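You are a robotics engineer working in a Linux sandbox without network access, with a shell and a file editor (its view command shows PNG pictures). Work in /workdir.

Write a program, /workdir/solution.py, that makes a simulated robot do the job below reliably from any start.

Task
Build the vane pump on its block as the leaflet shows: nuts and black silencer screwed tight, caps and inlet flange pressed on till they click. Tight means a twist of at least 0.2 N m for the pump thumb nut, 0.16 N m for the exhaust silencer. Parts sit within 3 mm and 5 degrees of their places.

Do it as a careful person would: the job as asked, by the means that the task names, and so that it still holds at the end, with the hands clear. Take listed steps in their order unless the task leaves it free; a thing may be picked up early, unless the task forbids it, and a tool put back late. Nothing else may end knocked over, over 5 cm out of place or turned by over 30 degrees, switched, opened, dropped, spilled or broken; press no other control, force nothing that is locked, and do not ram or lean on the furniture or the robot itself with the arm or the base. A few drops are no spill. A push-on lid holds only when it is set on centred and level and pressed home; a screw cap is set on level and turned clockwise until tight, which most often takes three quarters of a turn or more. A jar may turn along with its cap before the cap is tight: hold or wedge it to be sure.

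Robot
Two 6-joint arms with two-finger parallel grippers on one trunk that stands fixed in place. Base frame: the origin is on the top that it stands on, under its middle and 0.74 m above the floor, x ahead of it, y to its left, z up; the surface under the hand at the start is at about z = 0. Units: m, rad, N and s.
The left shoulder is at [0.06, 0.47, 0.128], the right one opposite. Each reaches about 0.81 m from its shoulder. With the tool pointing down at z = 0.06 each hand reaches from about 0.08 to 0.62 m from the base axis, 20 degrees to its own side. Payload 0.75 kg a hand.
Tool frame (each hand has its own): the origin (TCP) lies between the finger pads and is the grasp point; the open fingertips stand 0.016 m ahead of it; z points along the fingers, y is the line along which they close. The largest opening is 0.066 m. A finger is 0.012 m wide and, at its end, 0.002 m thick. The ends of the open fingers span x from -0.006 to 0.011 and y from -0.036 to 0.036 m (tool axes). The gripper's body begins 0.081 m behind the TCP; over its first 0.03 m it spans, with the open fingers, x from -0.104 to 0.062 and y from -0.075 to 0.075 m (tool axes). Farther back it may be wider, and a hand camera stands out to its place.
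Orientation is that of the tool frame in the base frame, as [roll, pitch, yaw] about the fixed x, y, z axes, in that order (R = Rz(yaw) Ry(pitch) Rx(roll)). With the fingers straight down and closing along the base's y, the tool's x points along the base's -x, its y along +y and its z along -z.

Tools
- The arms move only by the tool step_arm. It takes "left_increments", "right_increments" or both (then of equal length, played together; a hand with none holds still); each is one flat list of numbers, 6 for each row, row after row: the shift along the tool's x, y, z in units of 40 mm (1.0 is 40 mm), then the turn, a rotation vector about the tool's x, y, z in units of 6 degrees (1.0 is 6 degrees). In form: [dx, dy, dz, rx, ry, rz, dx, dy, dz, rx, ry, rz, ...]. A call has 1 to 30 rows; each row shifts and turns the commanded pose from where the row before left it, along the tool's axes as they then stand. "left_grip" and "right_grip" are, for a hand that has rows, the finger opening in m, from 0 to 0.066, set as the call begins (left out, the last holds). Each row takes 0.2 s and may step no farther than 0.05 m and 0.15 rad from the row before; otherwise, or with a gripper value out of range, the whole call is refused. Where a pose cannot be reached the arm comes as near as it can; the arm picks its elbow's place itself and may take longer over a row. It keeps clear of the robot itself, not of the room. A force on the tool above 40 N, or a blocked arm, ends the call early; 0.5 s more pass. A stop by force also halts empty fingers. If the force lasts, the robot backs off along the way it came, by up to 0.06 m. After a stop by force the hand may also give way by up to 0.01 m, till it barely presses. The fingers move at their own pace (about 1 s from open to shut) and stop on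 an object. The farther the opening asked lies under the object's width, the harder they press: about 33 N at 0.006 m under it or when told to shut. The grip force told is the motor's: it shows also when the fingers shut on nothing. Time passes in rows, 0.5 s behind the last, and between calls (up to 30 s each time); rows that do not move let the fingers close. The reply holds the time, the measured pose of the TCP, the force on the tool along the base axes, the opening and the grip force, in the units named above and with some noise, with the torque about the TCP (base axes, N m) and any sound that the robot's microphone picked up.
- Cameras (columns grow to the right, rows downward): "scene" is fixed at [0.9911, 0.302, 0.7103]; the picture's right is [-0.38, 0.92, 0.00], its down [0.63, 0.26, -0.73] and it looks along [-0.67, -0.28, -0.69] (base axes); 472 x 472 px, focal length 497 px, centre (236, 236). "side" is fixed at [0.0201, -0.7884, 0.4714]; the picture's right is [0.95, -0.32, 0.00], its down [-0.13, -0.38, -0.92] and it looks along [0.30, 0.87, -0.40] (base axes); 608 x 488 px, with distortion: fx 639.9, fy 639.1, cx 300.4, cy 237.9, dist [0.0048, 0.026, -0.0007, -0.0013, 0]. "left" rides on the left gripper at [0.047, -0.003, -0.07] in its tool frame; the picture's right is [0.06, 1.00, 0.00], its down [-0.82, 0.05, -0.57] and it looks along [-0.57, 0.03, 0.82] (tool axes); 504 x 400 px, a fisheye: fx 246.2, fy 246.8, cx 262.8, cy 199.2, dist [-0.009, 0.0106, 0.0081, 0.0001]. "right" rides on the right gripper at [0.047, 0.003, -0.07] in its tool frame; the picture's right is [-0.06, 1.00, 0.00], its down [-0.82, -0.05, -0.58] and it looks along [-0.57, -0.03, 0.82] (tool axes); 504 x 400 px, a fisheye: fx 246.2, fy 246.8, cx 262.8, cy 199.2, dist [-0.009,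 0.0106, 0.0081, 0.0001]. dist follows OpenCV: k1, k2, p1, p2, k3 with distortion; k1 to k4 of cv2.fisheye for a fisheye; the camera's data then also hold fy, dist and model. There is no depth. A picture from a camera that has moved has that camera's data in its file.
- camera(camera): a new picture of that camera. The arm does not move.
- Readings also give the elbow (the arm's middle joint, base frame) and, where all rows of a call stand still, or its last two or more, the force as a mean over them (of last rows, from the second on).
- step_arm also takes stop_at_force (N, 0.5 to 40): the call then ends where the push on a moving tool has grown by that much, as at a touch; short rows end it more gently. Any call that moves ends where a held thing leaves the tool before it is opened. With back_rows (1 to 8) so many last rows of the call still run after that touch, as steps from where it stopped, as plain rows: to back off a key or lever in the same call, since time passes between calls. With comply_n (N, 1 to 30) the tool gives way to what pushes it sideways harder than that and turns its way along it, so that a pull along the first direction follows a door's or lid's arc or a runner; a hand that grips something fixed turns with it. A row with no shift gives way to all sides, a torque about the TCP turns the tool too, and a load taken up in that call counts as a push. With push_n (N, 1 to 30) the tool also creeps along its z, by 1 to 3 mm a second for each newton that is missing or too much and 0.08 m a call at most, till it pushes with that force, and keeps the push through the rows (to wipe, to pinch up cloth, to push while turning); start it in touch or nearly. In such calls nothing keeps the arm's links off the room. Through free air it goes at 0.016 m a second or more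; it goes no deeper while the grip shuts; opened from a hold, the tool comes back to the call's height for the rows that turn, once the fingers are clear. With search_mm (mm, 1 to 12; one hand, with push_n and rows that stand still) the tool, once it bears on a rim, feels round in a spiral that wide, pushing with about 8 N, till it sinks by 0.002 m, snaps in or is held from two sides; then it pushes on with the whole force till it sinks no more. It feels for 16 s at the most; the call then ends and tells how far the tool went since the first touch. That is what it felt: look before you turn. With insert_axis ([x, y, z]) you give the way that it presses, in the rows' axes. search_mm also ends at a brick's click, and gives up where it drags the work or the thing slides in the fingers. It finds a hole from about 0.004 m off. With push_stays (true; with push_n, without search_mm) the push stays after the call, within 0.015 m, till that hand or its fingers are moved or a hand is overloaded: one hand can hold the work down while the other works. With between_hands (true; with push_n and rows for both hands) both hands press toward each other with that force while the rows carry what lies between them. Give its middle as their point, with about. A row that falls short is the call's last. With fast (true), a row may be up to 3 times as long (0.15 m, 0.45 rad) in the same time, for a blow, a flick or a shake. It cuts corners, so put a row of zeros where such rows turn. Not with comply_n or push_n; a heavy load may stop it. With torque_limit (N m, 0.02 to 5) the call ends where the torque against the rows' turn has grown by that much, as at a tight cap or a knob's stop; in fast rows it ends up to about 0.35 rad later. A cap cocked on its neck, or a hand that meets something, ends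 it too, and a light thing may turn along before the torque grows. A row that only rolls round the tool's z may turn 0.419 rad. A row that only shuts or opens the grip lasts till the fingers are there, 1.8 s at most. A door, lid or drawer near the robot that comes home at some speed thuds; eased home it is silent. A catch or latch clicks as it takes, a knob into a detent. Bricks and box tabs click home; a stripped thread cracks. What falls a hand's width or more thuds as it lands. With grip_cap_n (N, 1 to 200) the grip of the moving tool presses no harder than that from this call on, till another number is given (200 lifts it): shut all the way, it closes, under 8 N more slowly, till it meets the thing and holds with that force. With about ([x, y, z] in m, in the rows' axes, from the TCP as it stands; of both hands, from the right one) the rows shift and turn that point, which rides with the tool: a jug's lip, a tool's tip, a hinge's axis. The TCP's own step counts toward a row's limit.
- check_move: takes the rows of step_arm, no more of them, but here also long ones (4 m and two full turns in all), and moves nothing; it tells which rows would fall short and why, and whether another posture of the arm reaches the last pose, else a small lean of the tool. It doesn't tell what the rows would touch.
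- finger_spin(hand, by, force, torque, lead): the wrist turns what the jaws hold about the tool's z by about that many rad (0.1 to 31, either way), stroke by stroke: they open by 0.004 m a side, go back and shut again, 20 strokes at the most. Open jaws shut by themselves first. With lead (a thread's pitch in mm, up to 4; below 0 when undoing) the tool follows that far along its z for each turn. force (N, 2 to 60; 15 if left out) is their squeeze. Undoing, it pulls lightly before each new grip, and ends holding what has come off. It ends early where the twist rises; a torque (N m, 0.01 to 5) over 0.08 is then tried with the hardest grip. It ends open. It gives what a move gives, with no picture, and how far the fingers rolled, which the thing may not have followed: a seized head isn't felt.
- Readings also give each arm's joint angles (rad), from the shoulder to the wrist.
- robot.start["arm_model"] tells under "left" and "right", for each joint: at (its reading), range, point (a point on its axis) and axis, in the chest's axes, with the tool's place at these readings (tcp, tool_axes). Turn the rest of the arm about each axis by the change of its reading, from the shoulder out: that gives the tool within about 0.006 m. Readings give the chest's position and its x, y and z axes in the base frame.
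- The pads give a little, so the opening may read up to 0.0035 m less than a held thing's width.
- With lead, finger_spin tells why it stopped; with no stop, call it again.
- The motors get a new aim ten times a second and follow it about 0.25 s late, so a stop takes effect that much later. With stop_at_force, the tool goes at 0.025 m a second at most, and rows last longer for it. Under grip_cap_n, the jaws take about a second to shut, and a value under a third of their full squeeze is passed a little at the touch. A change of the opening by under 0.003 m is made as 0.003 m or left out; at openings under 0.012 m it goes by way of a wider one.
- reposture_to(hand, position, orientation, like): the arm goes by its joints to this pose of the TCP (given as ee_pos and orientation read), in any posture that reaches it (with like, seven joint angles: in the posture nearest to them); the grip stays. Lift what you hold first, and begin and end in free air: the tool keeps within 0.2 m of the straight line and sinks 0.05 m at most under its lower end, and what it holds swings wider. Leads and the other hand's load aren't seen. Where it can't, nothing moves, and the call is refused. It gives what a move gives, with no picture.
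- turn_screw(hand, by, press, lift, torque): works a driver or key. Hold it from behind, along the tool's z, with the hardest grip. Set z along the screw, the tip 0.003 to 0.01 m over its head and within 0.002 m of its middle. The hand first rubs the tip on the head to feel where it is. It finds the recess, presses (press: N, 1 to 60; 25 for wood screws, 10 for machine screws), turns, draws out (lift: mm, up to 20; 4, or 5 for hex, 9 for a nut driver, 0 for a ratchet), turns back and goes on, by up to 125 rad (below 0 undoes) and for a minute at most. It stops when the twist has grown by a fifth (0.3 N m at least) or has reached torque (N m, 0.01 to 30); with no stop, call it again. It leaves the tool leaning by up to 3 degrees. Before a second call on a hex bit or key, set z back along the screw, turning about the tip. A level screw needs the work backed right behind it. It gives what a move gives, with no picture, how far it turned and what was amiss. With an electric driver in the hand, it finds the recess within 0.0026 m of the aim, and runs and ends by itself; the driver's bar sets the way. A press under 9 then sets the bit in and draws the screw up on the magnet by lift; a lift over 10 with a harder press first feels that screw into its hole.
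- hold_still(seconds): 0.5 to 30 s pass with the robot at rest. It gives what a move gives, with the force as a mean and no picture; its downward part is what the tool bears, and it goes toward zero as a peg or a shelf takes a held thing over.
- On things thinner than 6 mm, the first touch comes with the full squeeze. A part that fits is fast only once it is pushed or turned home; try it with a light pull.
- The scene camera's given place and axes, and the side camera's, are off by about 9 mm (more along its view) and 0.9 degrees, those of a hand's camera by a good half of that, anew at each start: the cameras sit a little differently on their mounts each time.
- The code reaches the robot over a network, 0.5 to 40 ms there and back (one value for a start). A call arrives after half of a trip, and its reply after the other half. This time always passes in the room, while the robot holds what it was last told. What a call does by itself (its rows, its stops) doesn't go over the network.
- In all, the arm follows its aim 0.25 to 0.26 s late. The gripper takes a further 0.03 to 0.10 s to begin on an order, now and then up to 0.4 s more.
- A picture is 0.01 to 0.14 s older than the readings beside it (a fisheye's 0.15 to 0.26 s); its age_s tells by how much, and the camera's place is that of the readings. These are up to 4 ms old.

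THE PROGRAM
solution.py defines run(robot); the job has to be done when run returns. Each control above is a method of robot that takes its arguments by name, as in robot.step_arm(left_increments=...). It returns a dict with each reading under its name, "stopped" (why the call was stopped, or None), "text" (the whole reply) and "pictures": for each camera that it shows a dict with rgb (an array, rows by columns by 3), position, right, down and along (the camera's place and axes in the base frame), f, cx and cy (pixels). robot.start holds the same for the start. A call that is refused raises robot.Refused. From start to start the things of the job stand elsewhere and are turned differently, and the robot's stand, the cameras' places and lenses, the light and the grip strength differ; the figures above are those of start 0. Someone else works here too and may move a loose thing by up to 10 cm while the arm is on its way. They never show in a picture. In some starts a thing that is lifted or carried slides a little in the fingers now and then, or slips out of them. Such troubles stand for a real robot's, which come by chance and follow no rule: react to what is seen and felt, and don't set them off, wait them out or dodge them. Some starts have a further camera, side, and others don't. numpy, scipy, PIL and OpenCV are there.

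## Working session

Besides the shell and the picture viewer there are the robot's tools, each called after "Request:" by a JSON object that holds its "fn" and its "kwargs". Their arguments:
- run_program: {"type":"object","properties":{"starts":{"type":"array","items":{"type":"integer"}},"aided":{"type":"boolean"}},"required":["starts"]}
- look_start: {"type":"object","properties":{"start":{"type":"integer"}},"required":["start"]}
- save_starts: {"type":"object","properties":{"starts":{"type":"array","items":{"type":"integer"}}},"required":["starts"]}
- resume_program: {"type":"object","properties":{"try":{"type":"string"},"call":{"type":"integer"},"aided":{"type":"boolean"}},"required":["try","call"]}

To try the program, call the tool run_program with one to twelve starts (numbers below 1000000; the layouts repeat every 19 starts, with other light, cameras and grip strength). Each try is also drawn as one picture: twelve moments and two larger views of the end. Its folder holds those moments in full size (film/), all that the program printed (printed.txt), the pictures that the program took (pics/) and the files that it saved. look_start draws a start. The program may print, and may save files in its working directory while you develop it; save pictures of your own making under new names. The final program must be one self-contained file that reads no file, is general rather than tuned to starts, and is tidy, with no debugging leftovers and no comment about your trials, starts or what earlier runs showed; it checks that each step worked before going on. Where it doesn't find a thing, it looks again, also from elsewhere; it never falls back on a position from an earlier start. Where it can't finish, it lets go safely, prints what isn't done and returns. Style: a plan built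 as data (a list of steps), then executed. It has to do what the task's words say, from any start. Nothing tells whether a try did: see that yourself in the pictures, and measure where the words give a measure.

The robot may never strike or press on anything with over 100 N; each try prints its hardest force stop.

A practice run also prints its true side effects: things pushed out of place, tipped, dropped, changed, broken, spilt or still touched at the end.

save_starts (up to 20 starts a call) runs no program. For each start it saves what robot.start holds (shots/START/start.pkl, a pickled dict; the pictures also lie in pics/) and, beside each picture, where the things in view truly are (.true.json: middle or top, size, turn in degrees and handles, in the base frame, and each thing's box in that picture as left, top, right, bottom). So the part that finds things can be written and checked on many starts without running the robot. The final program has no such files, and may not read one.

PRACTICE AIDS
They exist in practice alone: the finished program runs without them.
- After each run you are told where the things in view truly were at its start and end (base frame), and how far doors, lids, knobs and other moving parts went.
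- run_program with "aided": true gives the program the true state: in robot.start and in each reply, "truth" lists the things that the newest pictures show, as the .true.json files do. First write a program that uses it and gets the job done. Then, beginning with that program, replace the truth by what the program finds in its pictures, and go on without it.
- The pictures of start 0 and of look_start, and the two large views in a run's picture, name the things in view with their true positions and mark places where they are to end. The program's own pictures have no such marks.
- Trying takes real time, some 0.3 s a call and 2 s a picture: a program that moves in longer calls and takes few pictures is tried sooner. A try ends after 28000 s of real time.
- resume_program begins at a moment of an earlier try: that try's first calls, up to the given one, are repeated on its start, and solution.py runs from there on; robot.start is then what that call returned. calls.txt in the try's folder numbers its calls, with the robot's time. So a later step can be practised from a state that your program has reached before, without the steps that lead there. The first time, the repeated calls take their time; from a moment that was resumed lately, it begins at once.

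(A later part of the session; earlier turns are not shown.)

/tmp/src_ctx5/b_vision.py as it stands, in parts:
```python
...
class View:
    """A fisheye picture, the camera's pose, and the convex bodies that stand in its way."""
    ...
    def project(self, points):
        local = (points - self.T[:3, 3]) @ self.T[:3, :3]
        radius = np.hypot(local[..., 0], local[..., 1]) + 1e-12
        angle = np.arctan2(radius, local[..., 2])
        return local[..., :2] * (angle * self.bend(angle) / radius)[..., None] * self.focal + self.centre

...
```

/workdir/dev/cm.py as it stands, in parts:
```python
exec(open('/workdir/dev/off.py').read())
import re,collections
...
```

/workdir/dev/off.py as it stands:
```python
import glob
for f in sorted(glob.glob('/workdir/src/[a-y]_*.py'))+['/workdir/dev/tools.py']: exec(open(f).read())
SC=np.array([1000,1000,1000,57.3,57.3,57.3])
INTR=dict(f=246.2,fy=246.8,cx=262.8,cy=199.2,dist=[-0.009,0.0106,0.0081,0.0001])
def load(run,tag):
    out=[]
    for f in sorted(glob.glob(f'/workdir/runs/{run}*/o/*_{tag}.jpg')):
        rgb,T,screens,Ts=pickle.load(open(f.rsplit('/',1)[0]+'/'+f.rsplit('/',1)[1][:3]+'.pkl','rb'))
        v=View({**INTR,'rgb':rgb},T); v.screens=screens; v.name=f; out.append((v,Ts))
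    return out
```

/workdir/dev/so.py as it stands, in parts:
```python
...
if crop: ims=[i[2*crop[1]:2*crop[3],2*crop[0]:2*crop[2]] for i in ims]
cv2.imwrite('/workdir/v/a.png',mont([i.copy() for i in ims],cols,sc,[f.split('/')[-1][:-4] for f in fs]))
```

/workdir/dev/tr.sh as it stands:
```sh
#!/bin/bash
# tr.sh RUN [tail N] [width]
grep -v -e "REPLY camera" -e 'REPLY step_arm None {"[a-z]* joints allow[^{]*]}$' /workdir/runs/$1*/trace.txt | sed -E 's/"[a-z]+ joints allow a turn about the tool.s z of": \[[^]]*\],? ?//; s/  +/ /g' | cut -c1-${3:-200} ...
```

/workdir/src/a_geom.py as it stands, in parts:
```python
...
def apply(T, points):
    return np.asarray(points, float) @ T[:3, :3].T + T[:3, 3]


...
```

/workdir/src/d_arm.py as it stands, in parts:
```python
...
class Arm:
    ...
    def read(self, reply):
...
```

Request:
{"fn": "run_program", "kwargs": {"starts": [1,2,3,5], "aided": true}}

```text
start 1: the program ran to its end; ended at 396 s after 177 calls; force stops 0; side effects: none; picture: runs/033_start1/film.png
truly, at the start (base frame, m): tall rotor middle [0.338, 0.205, 0.015], turned -25.0 degrees; tall stator middle [0.153, 0.325, 0.015], turned 48.0 degrees; dividing plate middle [0.389, 0.31, 0.005], turned 138.0 degrees; short rotor middle [0.184, -0.291, 0.01], turned -118.0 degrees; short stator middle [0.418, -0.181, 0.01], turned -123.0 degrees; end plate middle [0.255, -0.117, 0.006], turned 79.0 degrees; brown vane middle [0.19, 0.104, 0.019], turned -90.0 degrees; brown vane middle [0.19, 0.068, 0.019], turned -90.0 degrees; black vane middle [0.19, 0.032, 0.014], turned -90.0 degrees; black vane middle [0.19, -0.004, 0.014], turned -90.0 degrees; pump thumb nut middle [0.264, 0.191, 0.009], turned -91.0 degrees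; pump thumb nut middle [0.272, -0.227, 0.009], turned -166.0 degrees; shaft cap middle [0.085, -0.063, 0.009], turned 145.0 degrees; inlet flange middle [0.457, 0.112, 0.015], turned -90.0 degrees; ballast cap middle [0.322, 0.47, 0.009], turned 139.0 degrees; exhaust silencer middle [0.457, -0.077, 0.016], turned -127.0 degrees
truly, at the end (base frame, m): tall rotor middle [0.34, 0.056, 0.049], turned 89.0 degrees; tall stator middle [0.34, 0.05, 0.049], turned -90.0 degrees; dividing plate middle [0.389, 0.31, 0.005], turned 138.0 degrees; short rotor middle [0.184, -0.291, 0.01], turned -118.0 degrees; short stator middle [0.418, -0.181, 0.01], turned -123.0 degrees; end plate middle [0.255, -0.117, 0.006], turned 79.0 degrees; brown vane middle [0.19, 0.104, 0.019], turned -90.0 degrees; brown vane middle [0.356, 0.056, 0.049], turned -90.0 degrees; black vane middle [0.19, 0.032, 0.014], turned -90.0 degrees; black vane middle [0.19, -0.004, 0.014], turned -90.0 degrees; pump thumb nut middle [0.264, 0.191, 0.009], turned -91.0 degrees; pump thumb nut middle [0.272, -0.227, 0.009], turned -166.0 degrees; shaft cap middle [0.085, -0.063, 0.009], turned 145.0 degrees; inlet flange middle [0.457, 0.112, 0.015], turned -90.0 degrees; ballast cap middle [0.322, 0.47, 0.009], turned 139.0 degrees; exhaust silencer middle [0.457, -0.077, 0.016], turned -127.0 degrees
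stack the brown vane: the brown vane isn't in its place
stack the brown vane: no hand can get at the brown vane
stack the brown vane: no hand can get at the brown vane
stack the brown vane: no hand can get at the brown vane
stack the brown vane: no hand can get at the brown vane
stack the brown vane: no hand can get at the brown vane
Stopped: stack the brown vane failed 6 times
Not done: stack the brown vane; stack the brown vane; stack the dividing plate; stack the short rotor; stack the short stator; stack the black vane; stack the black vane; stack the end plate; screw the pump thumb nut; screw the pump thumb nut; screw the exhaust silencer; press the shaft cap; press the ballast cap; press the inlet flange

start 2: the program ran to its end; ended at 514 s after 242 calls; force stops 0; side effects: none; picture: runs/033_start2/film.png
truly, at the start (base frame, m): tall rotor middle [0.199, 0.229, 0.015], turned 97.0 degrees; tall stator middle [0.48, 0.061, 0.015], turned 73.0 degrees; dividing plate middle [0.351, 0.36, 0.005], turned 127.0 degrees; short rotor middle [0.177, -0.001, 0.01], turned 116.0 degrees; short stator middle [0.247, -0.143, 0.01], turned 172.0 degrees; end plate middle [0.192, -0.268, 0.006], turned 17.0 degrees; brown vane middle [0.24, 0.104, 0.019], turned -90.0 degrees; brown vane middle [0.24, 0.068, 0.019], turned -90.0 degrees; black vane middle [0.24, 0.032, 0.014], turned -90.0 degrees; black vane middle [0.24, -0.004, 0.014], turned -90.0 degrees; pump thumb nut middle [0.395, -0.273, 0.009], turned 98.0 degrees; pump thumb nut middle [0.438, -0.366, 0.009], turned -109.0 degrees; shaft cap middle [0.342, -0.162, 0.009], turned 133.0 degrees; inlet flange middle [0.408, 0.254, 0.015], turned -82.0 degrees; ballast cap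 middle [0.53, 0.326, 0.009], turned -80.0 degrees; exhaust silencer middle [0.458, -0.103, 0.016], turned 122.0 degrees
truly, at the end (base frame, m): tall rotor middle [0.39, 0.056, 0.049], turned -90.0 degrees; tall stator middle [0.39, 0.049, 0.049], turned -90.0 degrees; dividing plate middle [0.351, 0.36, 0.005], turned 127.0 degrees; short rotor middle [0.177, -0.001, 0.01], turned 116.0 degrees; short stator middle [0.247, -0.143, 0.01], turned 172.0 degrees; end plate middle [0.192, -0.268, 0.006], turned 17.0 degrees; brown vane middle [0.375, 0.057, 0.049], turned 90.0 degrees; brown vane middle [0.406, 0.056, 0.049], turned -90.0 degrees; black vane middle [0.24, 0.032, 0.014], turned -90.0 degrees; black vane middle [0.24, -0.004, 0.014], turned -90.0 degrees; pump thumb nut middle [0.395, -0.273, 0.009], turned 98.0 degrees; pump thumb nut middle [0.438, -0.366, 0.009], turned -109.0 degrees; shaft cap middle [0.342, -0.162, 0.009], turned 133.0 degrees; inlet flange middle [0.408, 0.254, 0.015], turned -82.0 degrees; ballast cap middle [0.53, 0.326, 0.009], turned -80.0 degrees; exhaust silencer middle [0.458, -0.103, 0.016], turned 122.0 degrees
stack the brown vane: the brown vane isn't in its place
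stack the brown vane: no hand can get at the brown vane
stack the brown vane: no hand can get at the brown vane
stack the brown vane: no hand can get at the brown vane
stack the brown vane: no hand can get at the brown vane
stack the brown vane: no hand can get at the brown vane
Stopped: stack the brown vane failed 6 times
Not done: stack the brown vane; stack the dividing plate; stack the short rotor; stack the short stator; stack the black vane; stack the black vane; stack the end plate; screw the pump thumb nut; screw the pump thumb nut; screw the exhaust silencer; press the shaft cap; press the ballast cap; press the inlet flange

start 3: the program ran to its end; ended at 1395 s after 574 calls; force stops 0; side effects: none; picture: runs/033_start3/film.png
truly, at the start (base frame, m): tall rotor middle [0.387, -0.05, 0.015], turned 57.0 degrees; tall stator middle [0.188, 0.248, 0.015], turned 98.0 degrees; dividing plate middle [0.316, 0.224, 0.005], turned -87.0 degrees; short rotor middle [0.29, -0.113, 0.01], turned -161.0 degrees; short stator middle [0.128, -0.29, 0.01], turned -147.0 degrees; end plate middle [0.158, -0.164, 0.006], turned 17.0 degrees; brown vane middle [0.14, 0.104, 0.019], turned -90.0 degrees; brown vane middle [0.14, 0.068, 0.019], turned -90.0 degrees; black vane middle [0.14, 0.032, 0.014], turned -90.0 degrees; black vane middle [0.14, -0.004, 0.014], turned -90.0 degrees; pump thumb nut middle [0.307, -0.312, 0.009], turned 92.0 degrees; pump thumb nut middle [0.381, 0.143, 0.009], turned -89.0 degrees; shaft cap middle [0.331, -0.165, 0.009], turned -169.0 degrees; inlet flange middle [0.5, 0.322, 0.015], turned 78.0 degrees; ballast cap middle [0.357, 0.349, 0.009], turned -145.0 degrees; exhaust silencer middle [0.391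, 0.067, 0.016], turned 178.0 degrees
truly, at the end (base frame, m): tall rotor middle [0.29, 0.056, 0.049], turned 91.0 degrees; tall stator middle [0.29, 0.049, 0.049], turned -90.0 degrees; dividing plate middle [0.316, 0.224, 0.005], turned -87.0 degrees; short rotor middle [0.29, -0.113, 0.01], turned -161.0 degrees; short stator middle [0.128, -0.29, 0.01], turned -147.0 degrees; end plate middle [0.158, -0.164, 0.006], turned 17.0 degrees; brown vane middle [0.276, 0.056, 0.049], turned 91.0 degrees; brown vane middle [0.305, 0.057, 0.049], turned -86.0 degrees; black vane middle [0.14, 0.032, 0.014], turned -90.0 degrees; black vane middle [0.14, -0.004, 0.014], turned -90.0 degrees; pump thumb nut middle [0.307, -0.312, 0.009], turned 92.0 degrees; pump thumb nut middle [0.381, 0.143, 0.009], turned -89.0 degrees; shaft cap middle [0.331, -0.165, 0.009], turned -169.0 degrees; inlet flange middle [0.5, 0.322, 0.015], turned 78.0 degrees; ballast cap middle [0.357, 0.349, 0.009], turned -145.0 degrees; exhaust silencer middle [0.391, 0.067, 0.016], turned 178.0 degrees
stack the brown vane: the brown vane isn't in its place
stack the brown vane: no brown vane was found
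stack the brown vane: no brown vane was found
stack the brown vane: no brown vane was found
stack the brown vane: no brown vane was found
stack the brown vane: no brown vane was found
Stopped: stack the brown vane failed 6 times
Not done: stack the brown vane; stack the dividing plate; stack the short rotor; stack the short stator; stack the black vane; stack the black vane; stack the end plate; screw the pump thumb nut; screw the pump thumb nut; screw the exhaust silencer; press the shaft cap; press the ballast cap; press the inlet flange

start 5: the program ran to its end; ended at 2041 s after 1063 calls; force stops 0; side effects: none; picture: runs/033_start5/film.png
truly, at the start (base frame, m): tall rotor middle [0.061, 0.122, 0.015], turned 58.0 degrees; tall stator middle [0.082, 0.266, 0.015], turned 26.0 degrees; dividing plate middle [0.383, 0.378, 0.005], turned -37.0 degrees; short rotor middle [0.392, 0.028, 0.01], turned -84.0 degrees; short stator middle [0.159, -0.24, 0.01], turned 39.0 degrees; end plate middle [0.413, -0.385, 0.006], turned -33.0 degrees; brown vane middle [0.14, 0.054, 0.019], turned -90.0 degrees; brown vane middle [0.14, 0.018, 0.019], turned -90.0 degrees; black vane middle [0.14, -0.018, 0.014], turned -90.0 degrees; black vane middle [0.14, -0.054, 0.014], turned -90.0 degrees; pump thumb nut middle [0.275, 0.138, 0.009], turned 71.0 degrees; pump thumb nut middle [0.566, -0.164, 0.009], turned -97.0 degrees; shaft cap middle [0.141, -0.107, 0.009], turned 24.0 degrees; inlet flange middle [0.168, 0.13, 0.015], turned 170.0 degrees; ballast cap middle [0.316, -0.148, 0.009], turned 23.0 degrees; exhaust silencer middle [0.411, -0.167, 0.016], turned 81.0 degrees
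truly, at the end (base frame, m): tall rotor middle [0.29, 0.006, 0.049], turned -90.0 degrees; tall stator middle [0.291, 0.0, 0.049], turned -90.0 degrees; dividing plate middle [0.29, 0.0, 0.069], turned -90.0 degrees; short rotor middle [0.29, 0.005, 0.084], turned -89.0 degrees; short stator middle [0.29, 0.0, 0.084], turned -90.0 degrees; end plate middle [0.29, 0.0, 0.1], turned -90.0 degrees; brown vane middle [0.275, 0.006, 0.049], turned 90.0 degrees; brown vane middle [0.304, 0.005, 0.049], turned -91.0 degrees; black vane middle [0.304, 0.006, 0.084], turned -90.0 degrees; black vane middle [0.275, 0.005, 0.084], turned 90.0 degrees; pump thumb nut middle [0.29, -0.042, 0.115], turned 174.0 degrees; pump thumb nut middle [0.29, 0.042, 0.115], turned 150.0 degrees; shaft cap middle [0.29, 0.006, 0.117], turned 40.0 degrees; inlet flange middle [0.218, 0.051, 0.047], turned -144.0 degrees; ballast cap middle [0.218, 0.0, 0.041], turned 159.0 degrees; exhaust silencer middle [0.218, -0.051, 0.052], turned 33.0 degrees
screw the pump thumb nut: the pump thumb nut doesn't catch on its thread
The pump is built.
```

```bash
cd /workdir; for s in 1 2 3 5; do grep -h -e "inspect" -e "] rotor" runs/033_start$s/trace.txt | sed -E 's/  +/ /g' | cut -c1-190 | head -32; echo; done
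```

```text
[105] inspect tall rotor 0.76 0.69 30 [-0. -0.17 0.54 0.02 -0.1 -0.44] [22.7 21.9 19. 5.1 4.2 2. 2.2 2.3 1.4 1.4 1.7 1.7 1.9 1.6 1.6 2.6 3.7 3. ] True 11
[144] inspect tall stator 0.86 0.76 53 [ 0.06 -0.48 -0.24 0.24 0.01 0.13] [45.5 45.2 44.4 26.6 9.4 9.1 5.8 3.5 3.3 3.9 2.9 3.2 2. 2. 1.7 4.7 4.2 2.8] True 22
[144] rotor 0.96 [29.16 5.72 35.12 0.03 -0.1 -0.37]
[174] inspect brown vane 0.96 0.38 3 [ 0.21 0.43 5.24 -0.02 0.01 0.17] [2. 2.8 2.5 1.8 1.5 1.2 0.2] True 33
[174] rotor 0.96 [29.05 5.89 35.59 0.02 -0.11 -0.42]

[108] inspect tall rotor 0.78 0.68 30 [ 0.16 -0.56 0.19 0.04 -0.07 -0.83] [23.7 22.4 17.6 5.5 3.7 4.1 3.6 3.6 2.4 2.9 3. 2.7 3.1 2.8 3.5 3.7 4.6 3.2] True 11
[166] inspect tall stator 0.88 0.75 53 [-0.35 -0.56 -0.23 0.05 -0.08 0.36] [46.9 46.7 45.8 20. 19.5 6.3 4.5 4.8 4.5 2.3 2.4 3.8 2.7 2.5 3. 3.3 2.8 3.1] True 26
[166] rotor 0.97 [29.32 5.43 34.57 0.04 -0.07 -0.55]
[195] inspect brown vane 0.91 0.12 1 [-0.31 0.02 19.48 -0. -0.01 0. ] [0. 0. 0. 0.6 0.8 0. 0. ] False 37
[198] inspect brown vane 0.0 0.0 0 [0. 0. 0. 0. 0. 0.] [0. 0. 0. 0. 0. 0. 0.] False 39
[201] inspect brown vane 0.66 1.0 5 [ 0.5 0.52 -0.55 -0.04 0.03 0.03] [3.5 2.1 2.2 1.5 1.1 0.1 0.2] False 41
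[201] rotor 0.87 [28.73 5.77 32.97 -0. -0.12 0.21]
[239] inspect brown vane 0.75 0.29 2 [ 1.02 0.76 8.79 -0.04 0.05 -0.35] [0.6 1. 1.7 0.8 1. 0.8 0.2] True 56
[239] rotor 0.97 [28.62 6.31 34.85 -0.03 -0.12 0.34]

[107] inspect tall rotor 0.63 0.67 23 [ 0.33 0.36 -0.02 -0.1 -0.08 -0.57] [14.6 12.9 9.5 5.4 3. 1.5 2. 1.4 1.1 1.6 2.6 3.2 2.7 3.6 2.5 2.1 1.9 2.1] True 11
[146] inspect tall stator 0.85 0.79 54 [-0.07 -0.28 0.14 0.2 -0.07 0.01] [45.8 45.2 44.2 19.2 18.1 9.5 9.7 4.2 4.8 2.1 2.2 1.9 3.2 2.3 2.6 1.8 3.1 1.8] True 22
[146] rotor 0.96 [29.4 6.14 34.94 -0.08 -0.09 -0.4 ]
[181] inspect brown vane 0.73 0.12 1 [-0.11 -0.01 9.84 -0. -0.01 0. ] [0. 0. 0.5 0.1 0.3 0.2 0. ] False 37
[184] inspect brown vane 0.0 0.0 0 [0. 0. 0. 0. 0. 0.] [0. 0. 0. 0. 0. 0. 0.] False 39
[186] inspect brown vane 0.72 0.85 5 [-0.08 0.5 0.99 -0.03 -0.02 0.64] [3.6 3.3 2.4 2.1 1.5 1.5 0.4] False 41
[186] rotor 0.93 [28.79 6.25 34.37 -0.08 -0.13 1.64]
[217] inspect brown vane 0.53 0.47 2 [-0.1 -0.12 20.17 0. -0.01 -0.02] [0.7 1. 0.3 0.2 1.1 0.7 0.2] False 52
[217] rotor 0.94 [29.43 6.46 34.66 -0.08 -0.1 0.94]

[111] inspect tall rotor 0.74 0.71 29 [ 0.11 -0.69 0.6 0.06 -0.03 -0.34] [21.7 21. 19.5 6.9 4.3 2.5 1.7 1.7 1.4 1.4 1.9 1.9 2.2 2.6 1.2 1.3 1.9 1.5] True 11
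[150] inspect tall stator 0.89 0.75 54 [ 0.16 -0.15 -0.24 0.17 -0.02 -0.05] [48.2 48. 47.1 31.4 11.4 10.4 9.2 8.9 5.2 2.6 3.1 2.4 2.8 2.2 3.1 2.3 1.4 3.1] True 22
[150] rotor 0.91 [29.13 5.29 35.01 0.06 -0.03 -0.14]
[180] inspect brown vane 0.98 0.12 1 [ 0.18 0.01 5.21 0. 0.01 -0. ] [0. 1. 0.7 0.3 0.2 0.1 0.3] True 33
[182] inspect brown vane 0.0 0.0 0 [0. 0. 0. 0. 0. 0.] [0. 0. 0. 0. 0. 0. 0.] False 35
[185] inspect brown vane 0.81 0.82 6 [-0.5 -0.37 0.09 0.02 -0.02 -0.08] [4.5 3.6 3.1 1.4 1.5 0.2 0. ] False 37
[185] rotor 0.82 [28.8 5.69 33.44 0.01 -0.08 0.43]
[220] inspect brown vane 0.8 0.35 2 [-0.47 -0.23 0.6 0.01 -0.02 0.1 ] [1.9 2.1 1.4 1.4 1.8 1.4 0.1] True 52
[220] rotor 0.95 [28.84 5.77 35.01 0.01 -0.07 0.44]
[251] inspect dividing plate 0.81 0.75 40 [-0.87 -0.36 -3.92 0.54 0.07 -0.11] [32.4 32.1 31. 4.6 4.1 3.4 1.6 1.1 1. 1. 1. 1.4] True 63
[280] inspect short rotor 0.87 0.69 32 [-0.14 -0.2 -0.35 -0.06 -0.08 -0.06] [27.6 25.7 15.5 7.8 4.2 3.1 2.5 2.2 2.2 1.9] False 74
[311] inspect short stator 0.86 0.79 55 [ 0.38 0.82 -0.43 0.39 0.07 -0.05] [46.9 46.2 45.3 44.3 6.3 3.2 4.7 2.8 1.9 1.7] True 85
[311] rotor 0.88 [29.54 5.98 75.6 -0.07 -0.06 -0.05]
[340] inspect black vane 0.67 0.59 3 [-0.41 0.72 -0.44 -0.02 -0.01 0.43] [2.2 2.1 1.5 2.2 2. ] True 96
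[340] rotor 0.95 [29.04 6.32 74.84 -0.08 -0.09 -0.11]
[371] inspect black vane 0.62 0.62 3 [-0.54 -0.26 0.85 0.01 -0.01 0.64] [1.9 2.3 2. 2.1 1.8] True 107
[371] rotor 0.91 [29.36 6.6 75.37 -0.08 -0.07 0.99]
[399] inspect end plate 0.9 0.81 48 [-1.47 1.49 -2.83 -0.02 0.03 0.17] [43.3 42.4 41.1 11.1 7.7 4.6] True 118
[503] inspect pump thumb nut 0.75 0.98 18 [-1.72 0.06 4.58 -0.07 -0.03 -0. ] [13.4 16.7 16.5] True 167
[632] inspect pump thumb nut 0.74 0.99 18 [-1.42 0.7 -0.26 0.03 -0.12 0. ] [13.2 12.8 8.8] False 181
[683] inspect pump thumb nut 0.7 0.97 17 [-1.22 1.4 3.94 0. -0.09 0. ] [11.9 14.2 14.2] True 198
[824] inspect pump thumb nut 0.73 1.0 18 [-1.56 0.42 -0.63 -0.03 -0.07 0. ] [13.4 13.3 9.7] False 212
[877] inspect exhaust silencer 0.72 0.99 30 [-0.16 0.45 3.25 -0.21 -0.27 0. ] [21.6 21.8] True 229
[877] rotor 0.0 [28.84 5.77 34. 0.01 -0.07 0.44]
[971] inspect exhaust silencer 0.8 0.99 33 [ 0.06 0.16 0.53 -0.02 0.08 0. ] [26. 24.1] True 239
[971] rotor 0.0 [28.84 5.77 34. 0.01 -0.07 0.44]
[1002] inspect shaft cap 0.81 0.96 15 [-1.77 -0.17 0.76 0.04 -0.06 0. ] [12.3 11.7 7.6] False 250
[1031] inspect ballast cap 0.84 1.0 14 [-0.81 -0.09 1.43 -0.01 -0. -0. ] [11.3 10.9 6.8 3.7] True 261
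[1031] rotor 0.0 [28.84 5.77 34. 0.01 -0.07 0.44]
[1062] inspect inlet flange 0.62 0.98 16 [-0.19 0.28 -0.43 0.04 0.01 0. ] [10.1 8.3 8.4 0.9] True 272
[1062] rotor 0.0 [28.84 5.77 34. 0.01 -0.07 0.44]
```

```bash
cd /workdir && cat > dev/crop.py <<'EOF'
import pickle,glob,sys
exec(open('/workdir/dev/off.py').read())
# crop.py radius scale cols run:n ...
r,s,cols=int(sys.argv[1]),float(sys.argv[2]),int(sys.argv[3]); ims=[]
for a in sys.argv[4:]:
    run,ns=a.split(':')
    for n in map(int,ns.split(',')):
        f=glob.glob(f'/workdir/runs/{run}/o/{n:03d}.pkl')[0]; rgb,T,scr,Ts=pickle.load(open(f,'rb'))
        v=View({**INTR,'rgb':rgb},T); c=(v.project(apply(Ts[0],(0,0,0.015)))*2).astype(int).clip(0,[1008,800])
        j=glob.glob(f[:-4]+'_*.jpg')[0]; im=cv2.copyMakeBorder(cv2.imread(j),2*r,2*r,2*r,2*r,0)[c[1]:c[1]+4*r,c[0]:c[0]+4*r]
        im=cv2.resize(im,None,fx=s/2,fy=s/2,interpolation=cv2.INTER_CUBIC); cv2.putText(im,run[-2:]+' '+j.split('/')[-1][:-4],(3,14),0,0.5,(0,255,255)); ims.append(im)
while len(ims)%cols: ims.append(0*ims[0])
cv2.imwrite('/workdir/v/a.png',np.vstack([np.hstack(ims[i:i+cols]) for i in range(0,len(ims),cols)]))
EOF
python3 dev/crop.py 50 3.2 5 033_start1:33 033_start2:37,41,56 033_start3:41,52 033_start5:37,52,96,107
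```

```text
(no output)
```

View /workdir/v/a.png

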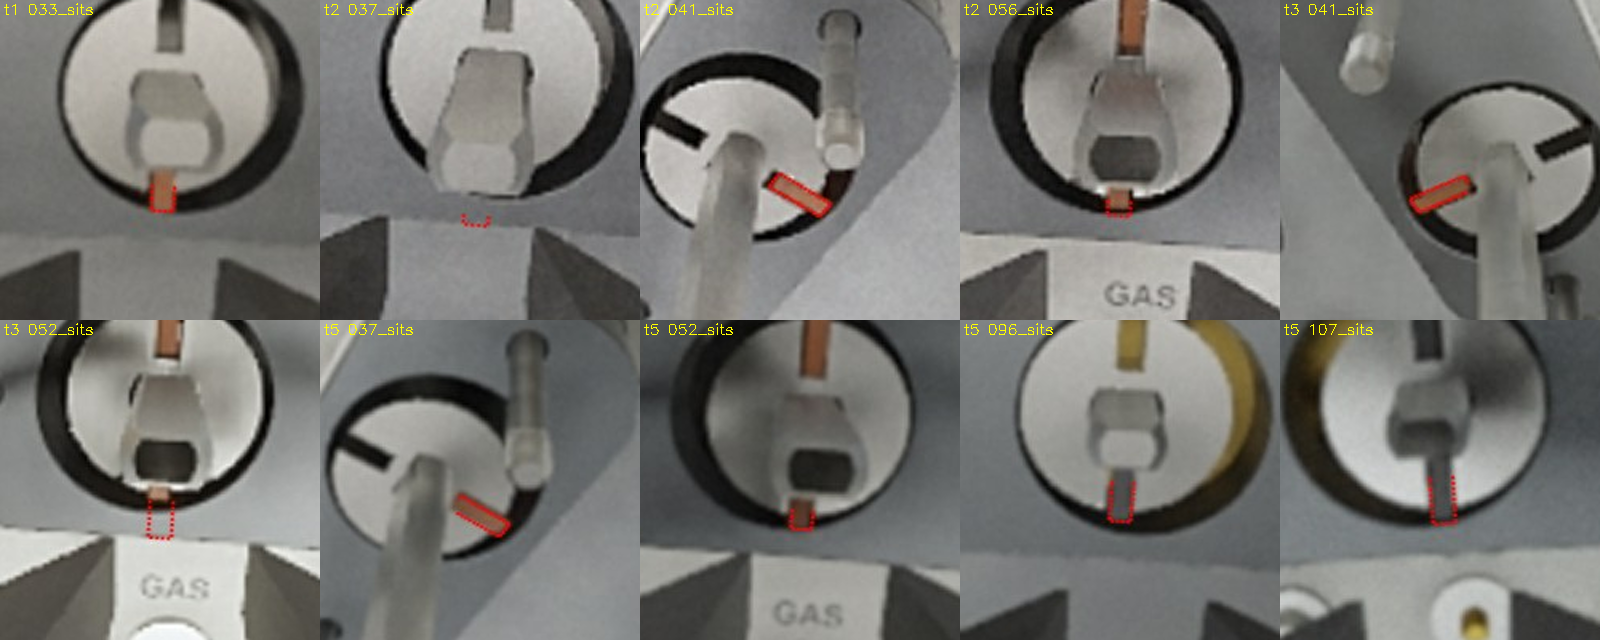

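```bash
cd /workdir && dev/tr.sh 033_start5 2000 130 | awk -F'[][]' '$2>=400' | grep -v -e "^\[[0-9]*\] lower" -e "] settle" -e "] held" -e "] shut" -e "] refit" -e "] block" -e CHECK -e "] rotor"| awk '{ if ($2=="turned") printf "%s ",$3; else print }' | cut -c1-200 | head -120
```

```text
[413] arc 45.0 -45.0
[421] INSERTED [ 0.54 -0.12 0.78 -0.51 -0.12 0.03]
[424] pulled 6.5 [-11.6 23.4 -8.4]
[435] INSERTED [-0.03 -0.37 0.76 -0.79 -0.1 0.14]
[438] pulled 2.6 [-8.5 17.4 -7.1]
[448] INSERTED [ 0.49 0.1 0.86 -0.74 -0.02 0.18]
[451] pulled 5.5 [-13.5 25.3 -9.2]
[461] INSERTED [ 0.19 -0.84 0.85 -0.95 -0.25 -0.06]
[464] pulled 5.5 [-12.5 26.5 -8.9]
[464] TROUBLE the pump thumb nut doesn't catch on its thread
[475] route pump thumb nut ['left 8/8 (0.1,0.4) [ 0.29 -0.04]']
[486] arc 37.49999999999999 -52.5
[495] INSERTED [-0.75 1.71 -0.64 -0.45 0.1 -0.34]
[498] pulled -0.5 [-13. 27.6 -14.3]
[503] inspect pump thumb nut 0.75 0.98 18 [-1.72 0.06 4.58 -0.07 -0.03 -0. ] [13.4 16.7 16.5] True 167
[503] tighten right 0 45.0 -45.0
[506] height 0.81 0.98 [-1.86 0.04 6.81 -0.07 -0.03 -0. ] 169
0.056 0.066 0.009 0.025 [528] height 0.77 0.98 [-2.09 0.92 5.44 -0.09 -0.05 -0. ] 171
0.045 0.007 0.065 0.041 [549] height 0.86 0.98 [-2.1 0.91 4.45 -0.1 -0.06 0. ] 173
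0.068 0.051 0.092 0.048 [572] height 0.81 0.98 [-2.14 0.91 3.46 -0.1 -0.07 0. ] 175
0.037 0.041 0.014 0.025 [593] height 0.84 0.98 [-2.16 0.87 2.52 -0.11 -0.08 0. ] 177
0.037 -0.012 0.066 0.052 [614] height 0.77 0.98 [-2.21 0.92 1.52 -0.11 -0.09 0. ] 179
0.029 0.331 0.443 [632] inspect pump thumb nut 0.74 0.99 18 [-1.42 0.7 -0.26 0.03 -0.12 0. ] [13.2 12.8 8.8] False 181
[632] ===== 11 screw the pump thumb nut 1218.5
[632] route pump thumb nut ['right 15/15 (0.3,0.1) [ 0.26 -0.2 ]', 'right 8/8 (0.1,0.4) [0.29 0.04]']
[653] route pump thumb nut ['right 8/8 (0.1,0.4) [0.29 0.04]']
[664] arc 37.49999999999999 -52.5
[675] INSERTED [ 1.83 -0.7 -0.12 -0.21 0.17 0.16]
[678] pulled -1.2 [ -9.2 -28.2 -17.1]
[683] inspect pump thumb nut 0.7 0.97 17 [-1.22 1.4 3.94 0. -0.09 0. ] [11.9 14.2 14.2] True 198
[683] tighten left 0 45.0 -45.0
[686] height 0.67 0.98 [-1.18 0.66 5.42 0.02 -0.09 0. ] 200
0.055 0.028 0.011 0.029 [709] height 0.72 0.98 [-0.08 0.28 6.19 0.04 -0.06 0. ] 202
0.011 0.054 0.055 0.044 [735] height 0.84 1.0 [ 0.1 0.21 4.86 0.05 -0.05 0. ] 204
0.015 0.074 0.023 0.035 [759] height 0.84 1.0 [ 0.12 0.21 3.76 0.05 -0.05 0. ] 206
0.043 0.07 0.025 0.044 [780] height 0.88 1.0 [ 0.15 0.27 2.51 0.05 -0.05 0. ] 208
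0.02 0.055 0.061 0.081 [801] height 0.82 1.0 [ 0.13 0.34 1.69 0.05 -0.04 0. ] 210
0.049 0.17 0.303 0.415 [824] inspect pump thumb nut 0.73 1.0 18 [-1.56 0.42 -0.63 -0.03 -0.07 0. ] [13.4 13.3 9.7] False 212
[824] ===== 12 screw the exhaust silencer 1585.5
[824] route exhaust silencer ['right 45/45 (0.9,0.8) [ 0.28 -0.2 ]', 'right 0/0 (0.0,0.0) [ 0.22 -0.05]']
[848] route exhaust silencer ['right 0/0 (0.0,0.0) [ 0.22 -0.05]']
[859] arc 22.5 -52.5
[869] INSERTED [ 0.42 0.02 -0.91 0.05 0.16 0.27]
[872] pulled 0.0 [ -4.7 -11.4 -36.2]
[877] inspect exhaust silencer 0.72 0.99 30 [-0.16 0.45 3.25 -0.21 -0.27 0. ] [21.6 21.8] True 229
[877] tighten left 0 14.999999999999998 -74.99999999999999
[882] height 0.64 0.99 [ 1.01 -0.05 5.19 -0.2 -0.2 -0. ] 231
0.082 0.051 0.022 0.059 [906] height 0.77 0.99 [ 0.78 0.02 4.46 -0.2 -0.15 -0. ] 233
0.058 0.095 0.028 0.04 [934] height 0.81 0.99 [ 0.33 -0.03 3.38 -0.19 -0.15 -0. ] 235
0.086 0.069 0.048 0.48 [957] height 0.76 0.99 [ 1.02 0.03 1.26 -0.17 -0.06 -0. ] 237
0.628 0.313 [971] inspect exhaust silencer 0.8 0.99 33 [ 0.06 0.16 0.53 -0.02 0.08 0. ] [26. 24.1] True 239
[971] ===== 13 press the shaft cap 1868.4
[971] route shaft cap ['right 4/4 (0.1,0.2) [0.29 0.01]']
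[995] INSERTED [-0.12 0.67 1.55 0.79 -0.5 -0.05]
[996] pressed 0.005 [-0.6 1.3 13.2] [-0.96 0.75 0.45]
[997] REPLY step_arm None {'heard': 'snap'}
[997] pressed 0.009 snap [ 2.4 9. 22.1] [-1.57 0.45 -0.55]
[1002] inspect shaft cap 0.81 0.96 15 [-1.77 -0.17 0.76 0.04 -0.06 0. ] [12.3 11.7 7.6] False 250
[1002] ===== 14 press the ballast cap 1927.4
[1002] route ballast cap ['right 7/8 (0.1,0.3) [0.22 0. ]']
[1024] INSERTED [ 0.24 0.81 -4.72 0.26 -0.71 -0.43]
[1025] pressed 0.005 [ 0.3 -1. 12.2] [-0.69 -0.31 0.17]
[1026] REPLY step_arm None {'heard': 'snap'}
[1026] pressed 0.009 snap [ 0.1 3.6 19.3] [-1.08 -1.07 -0.54]
[1031] inspect ballast cap 0.84 1.0 14 [-0.81 -0.09 1.43 -0.01 -0. -0. ] [11.3 10.9 6.8 3.7] True 261
[1031] ===== 15 press the inlet flange 1978.5
[1031] route inlet flange ['left 0/0 (0.0,0.0) [0.22 0.05]']
[1055] INSERTED [-0.44 -0.09 -3.92 -0.07 0.21 -0.08]
[1056] pressed 0.005 [ 1.2 -5. 15.6] [ 0.84 -1.07 0.66]
[1057] REPLY step_arm None {'heard': 'snap'}
[1057] pressed 0.009 snap [ 2.9 -4.1 19.1] [ 0.4 -0.42 -0.95]
[1062] inspect inlet flange 0.62 0.98 16 [-0.19 0.28 -0.43 0.04 0.01 0. ] [10.1 8.3 8.4 0.9] True 272
```

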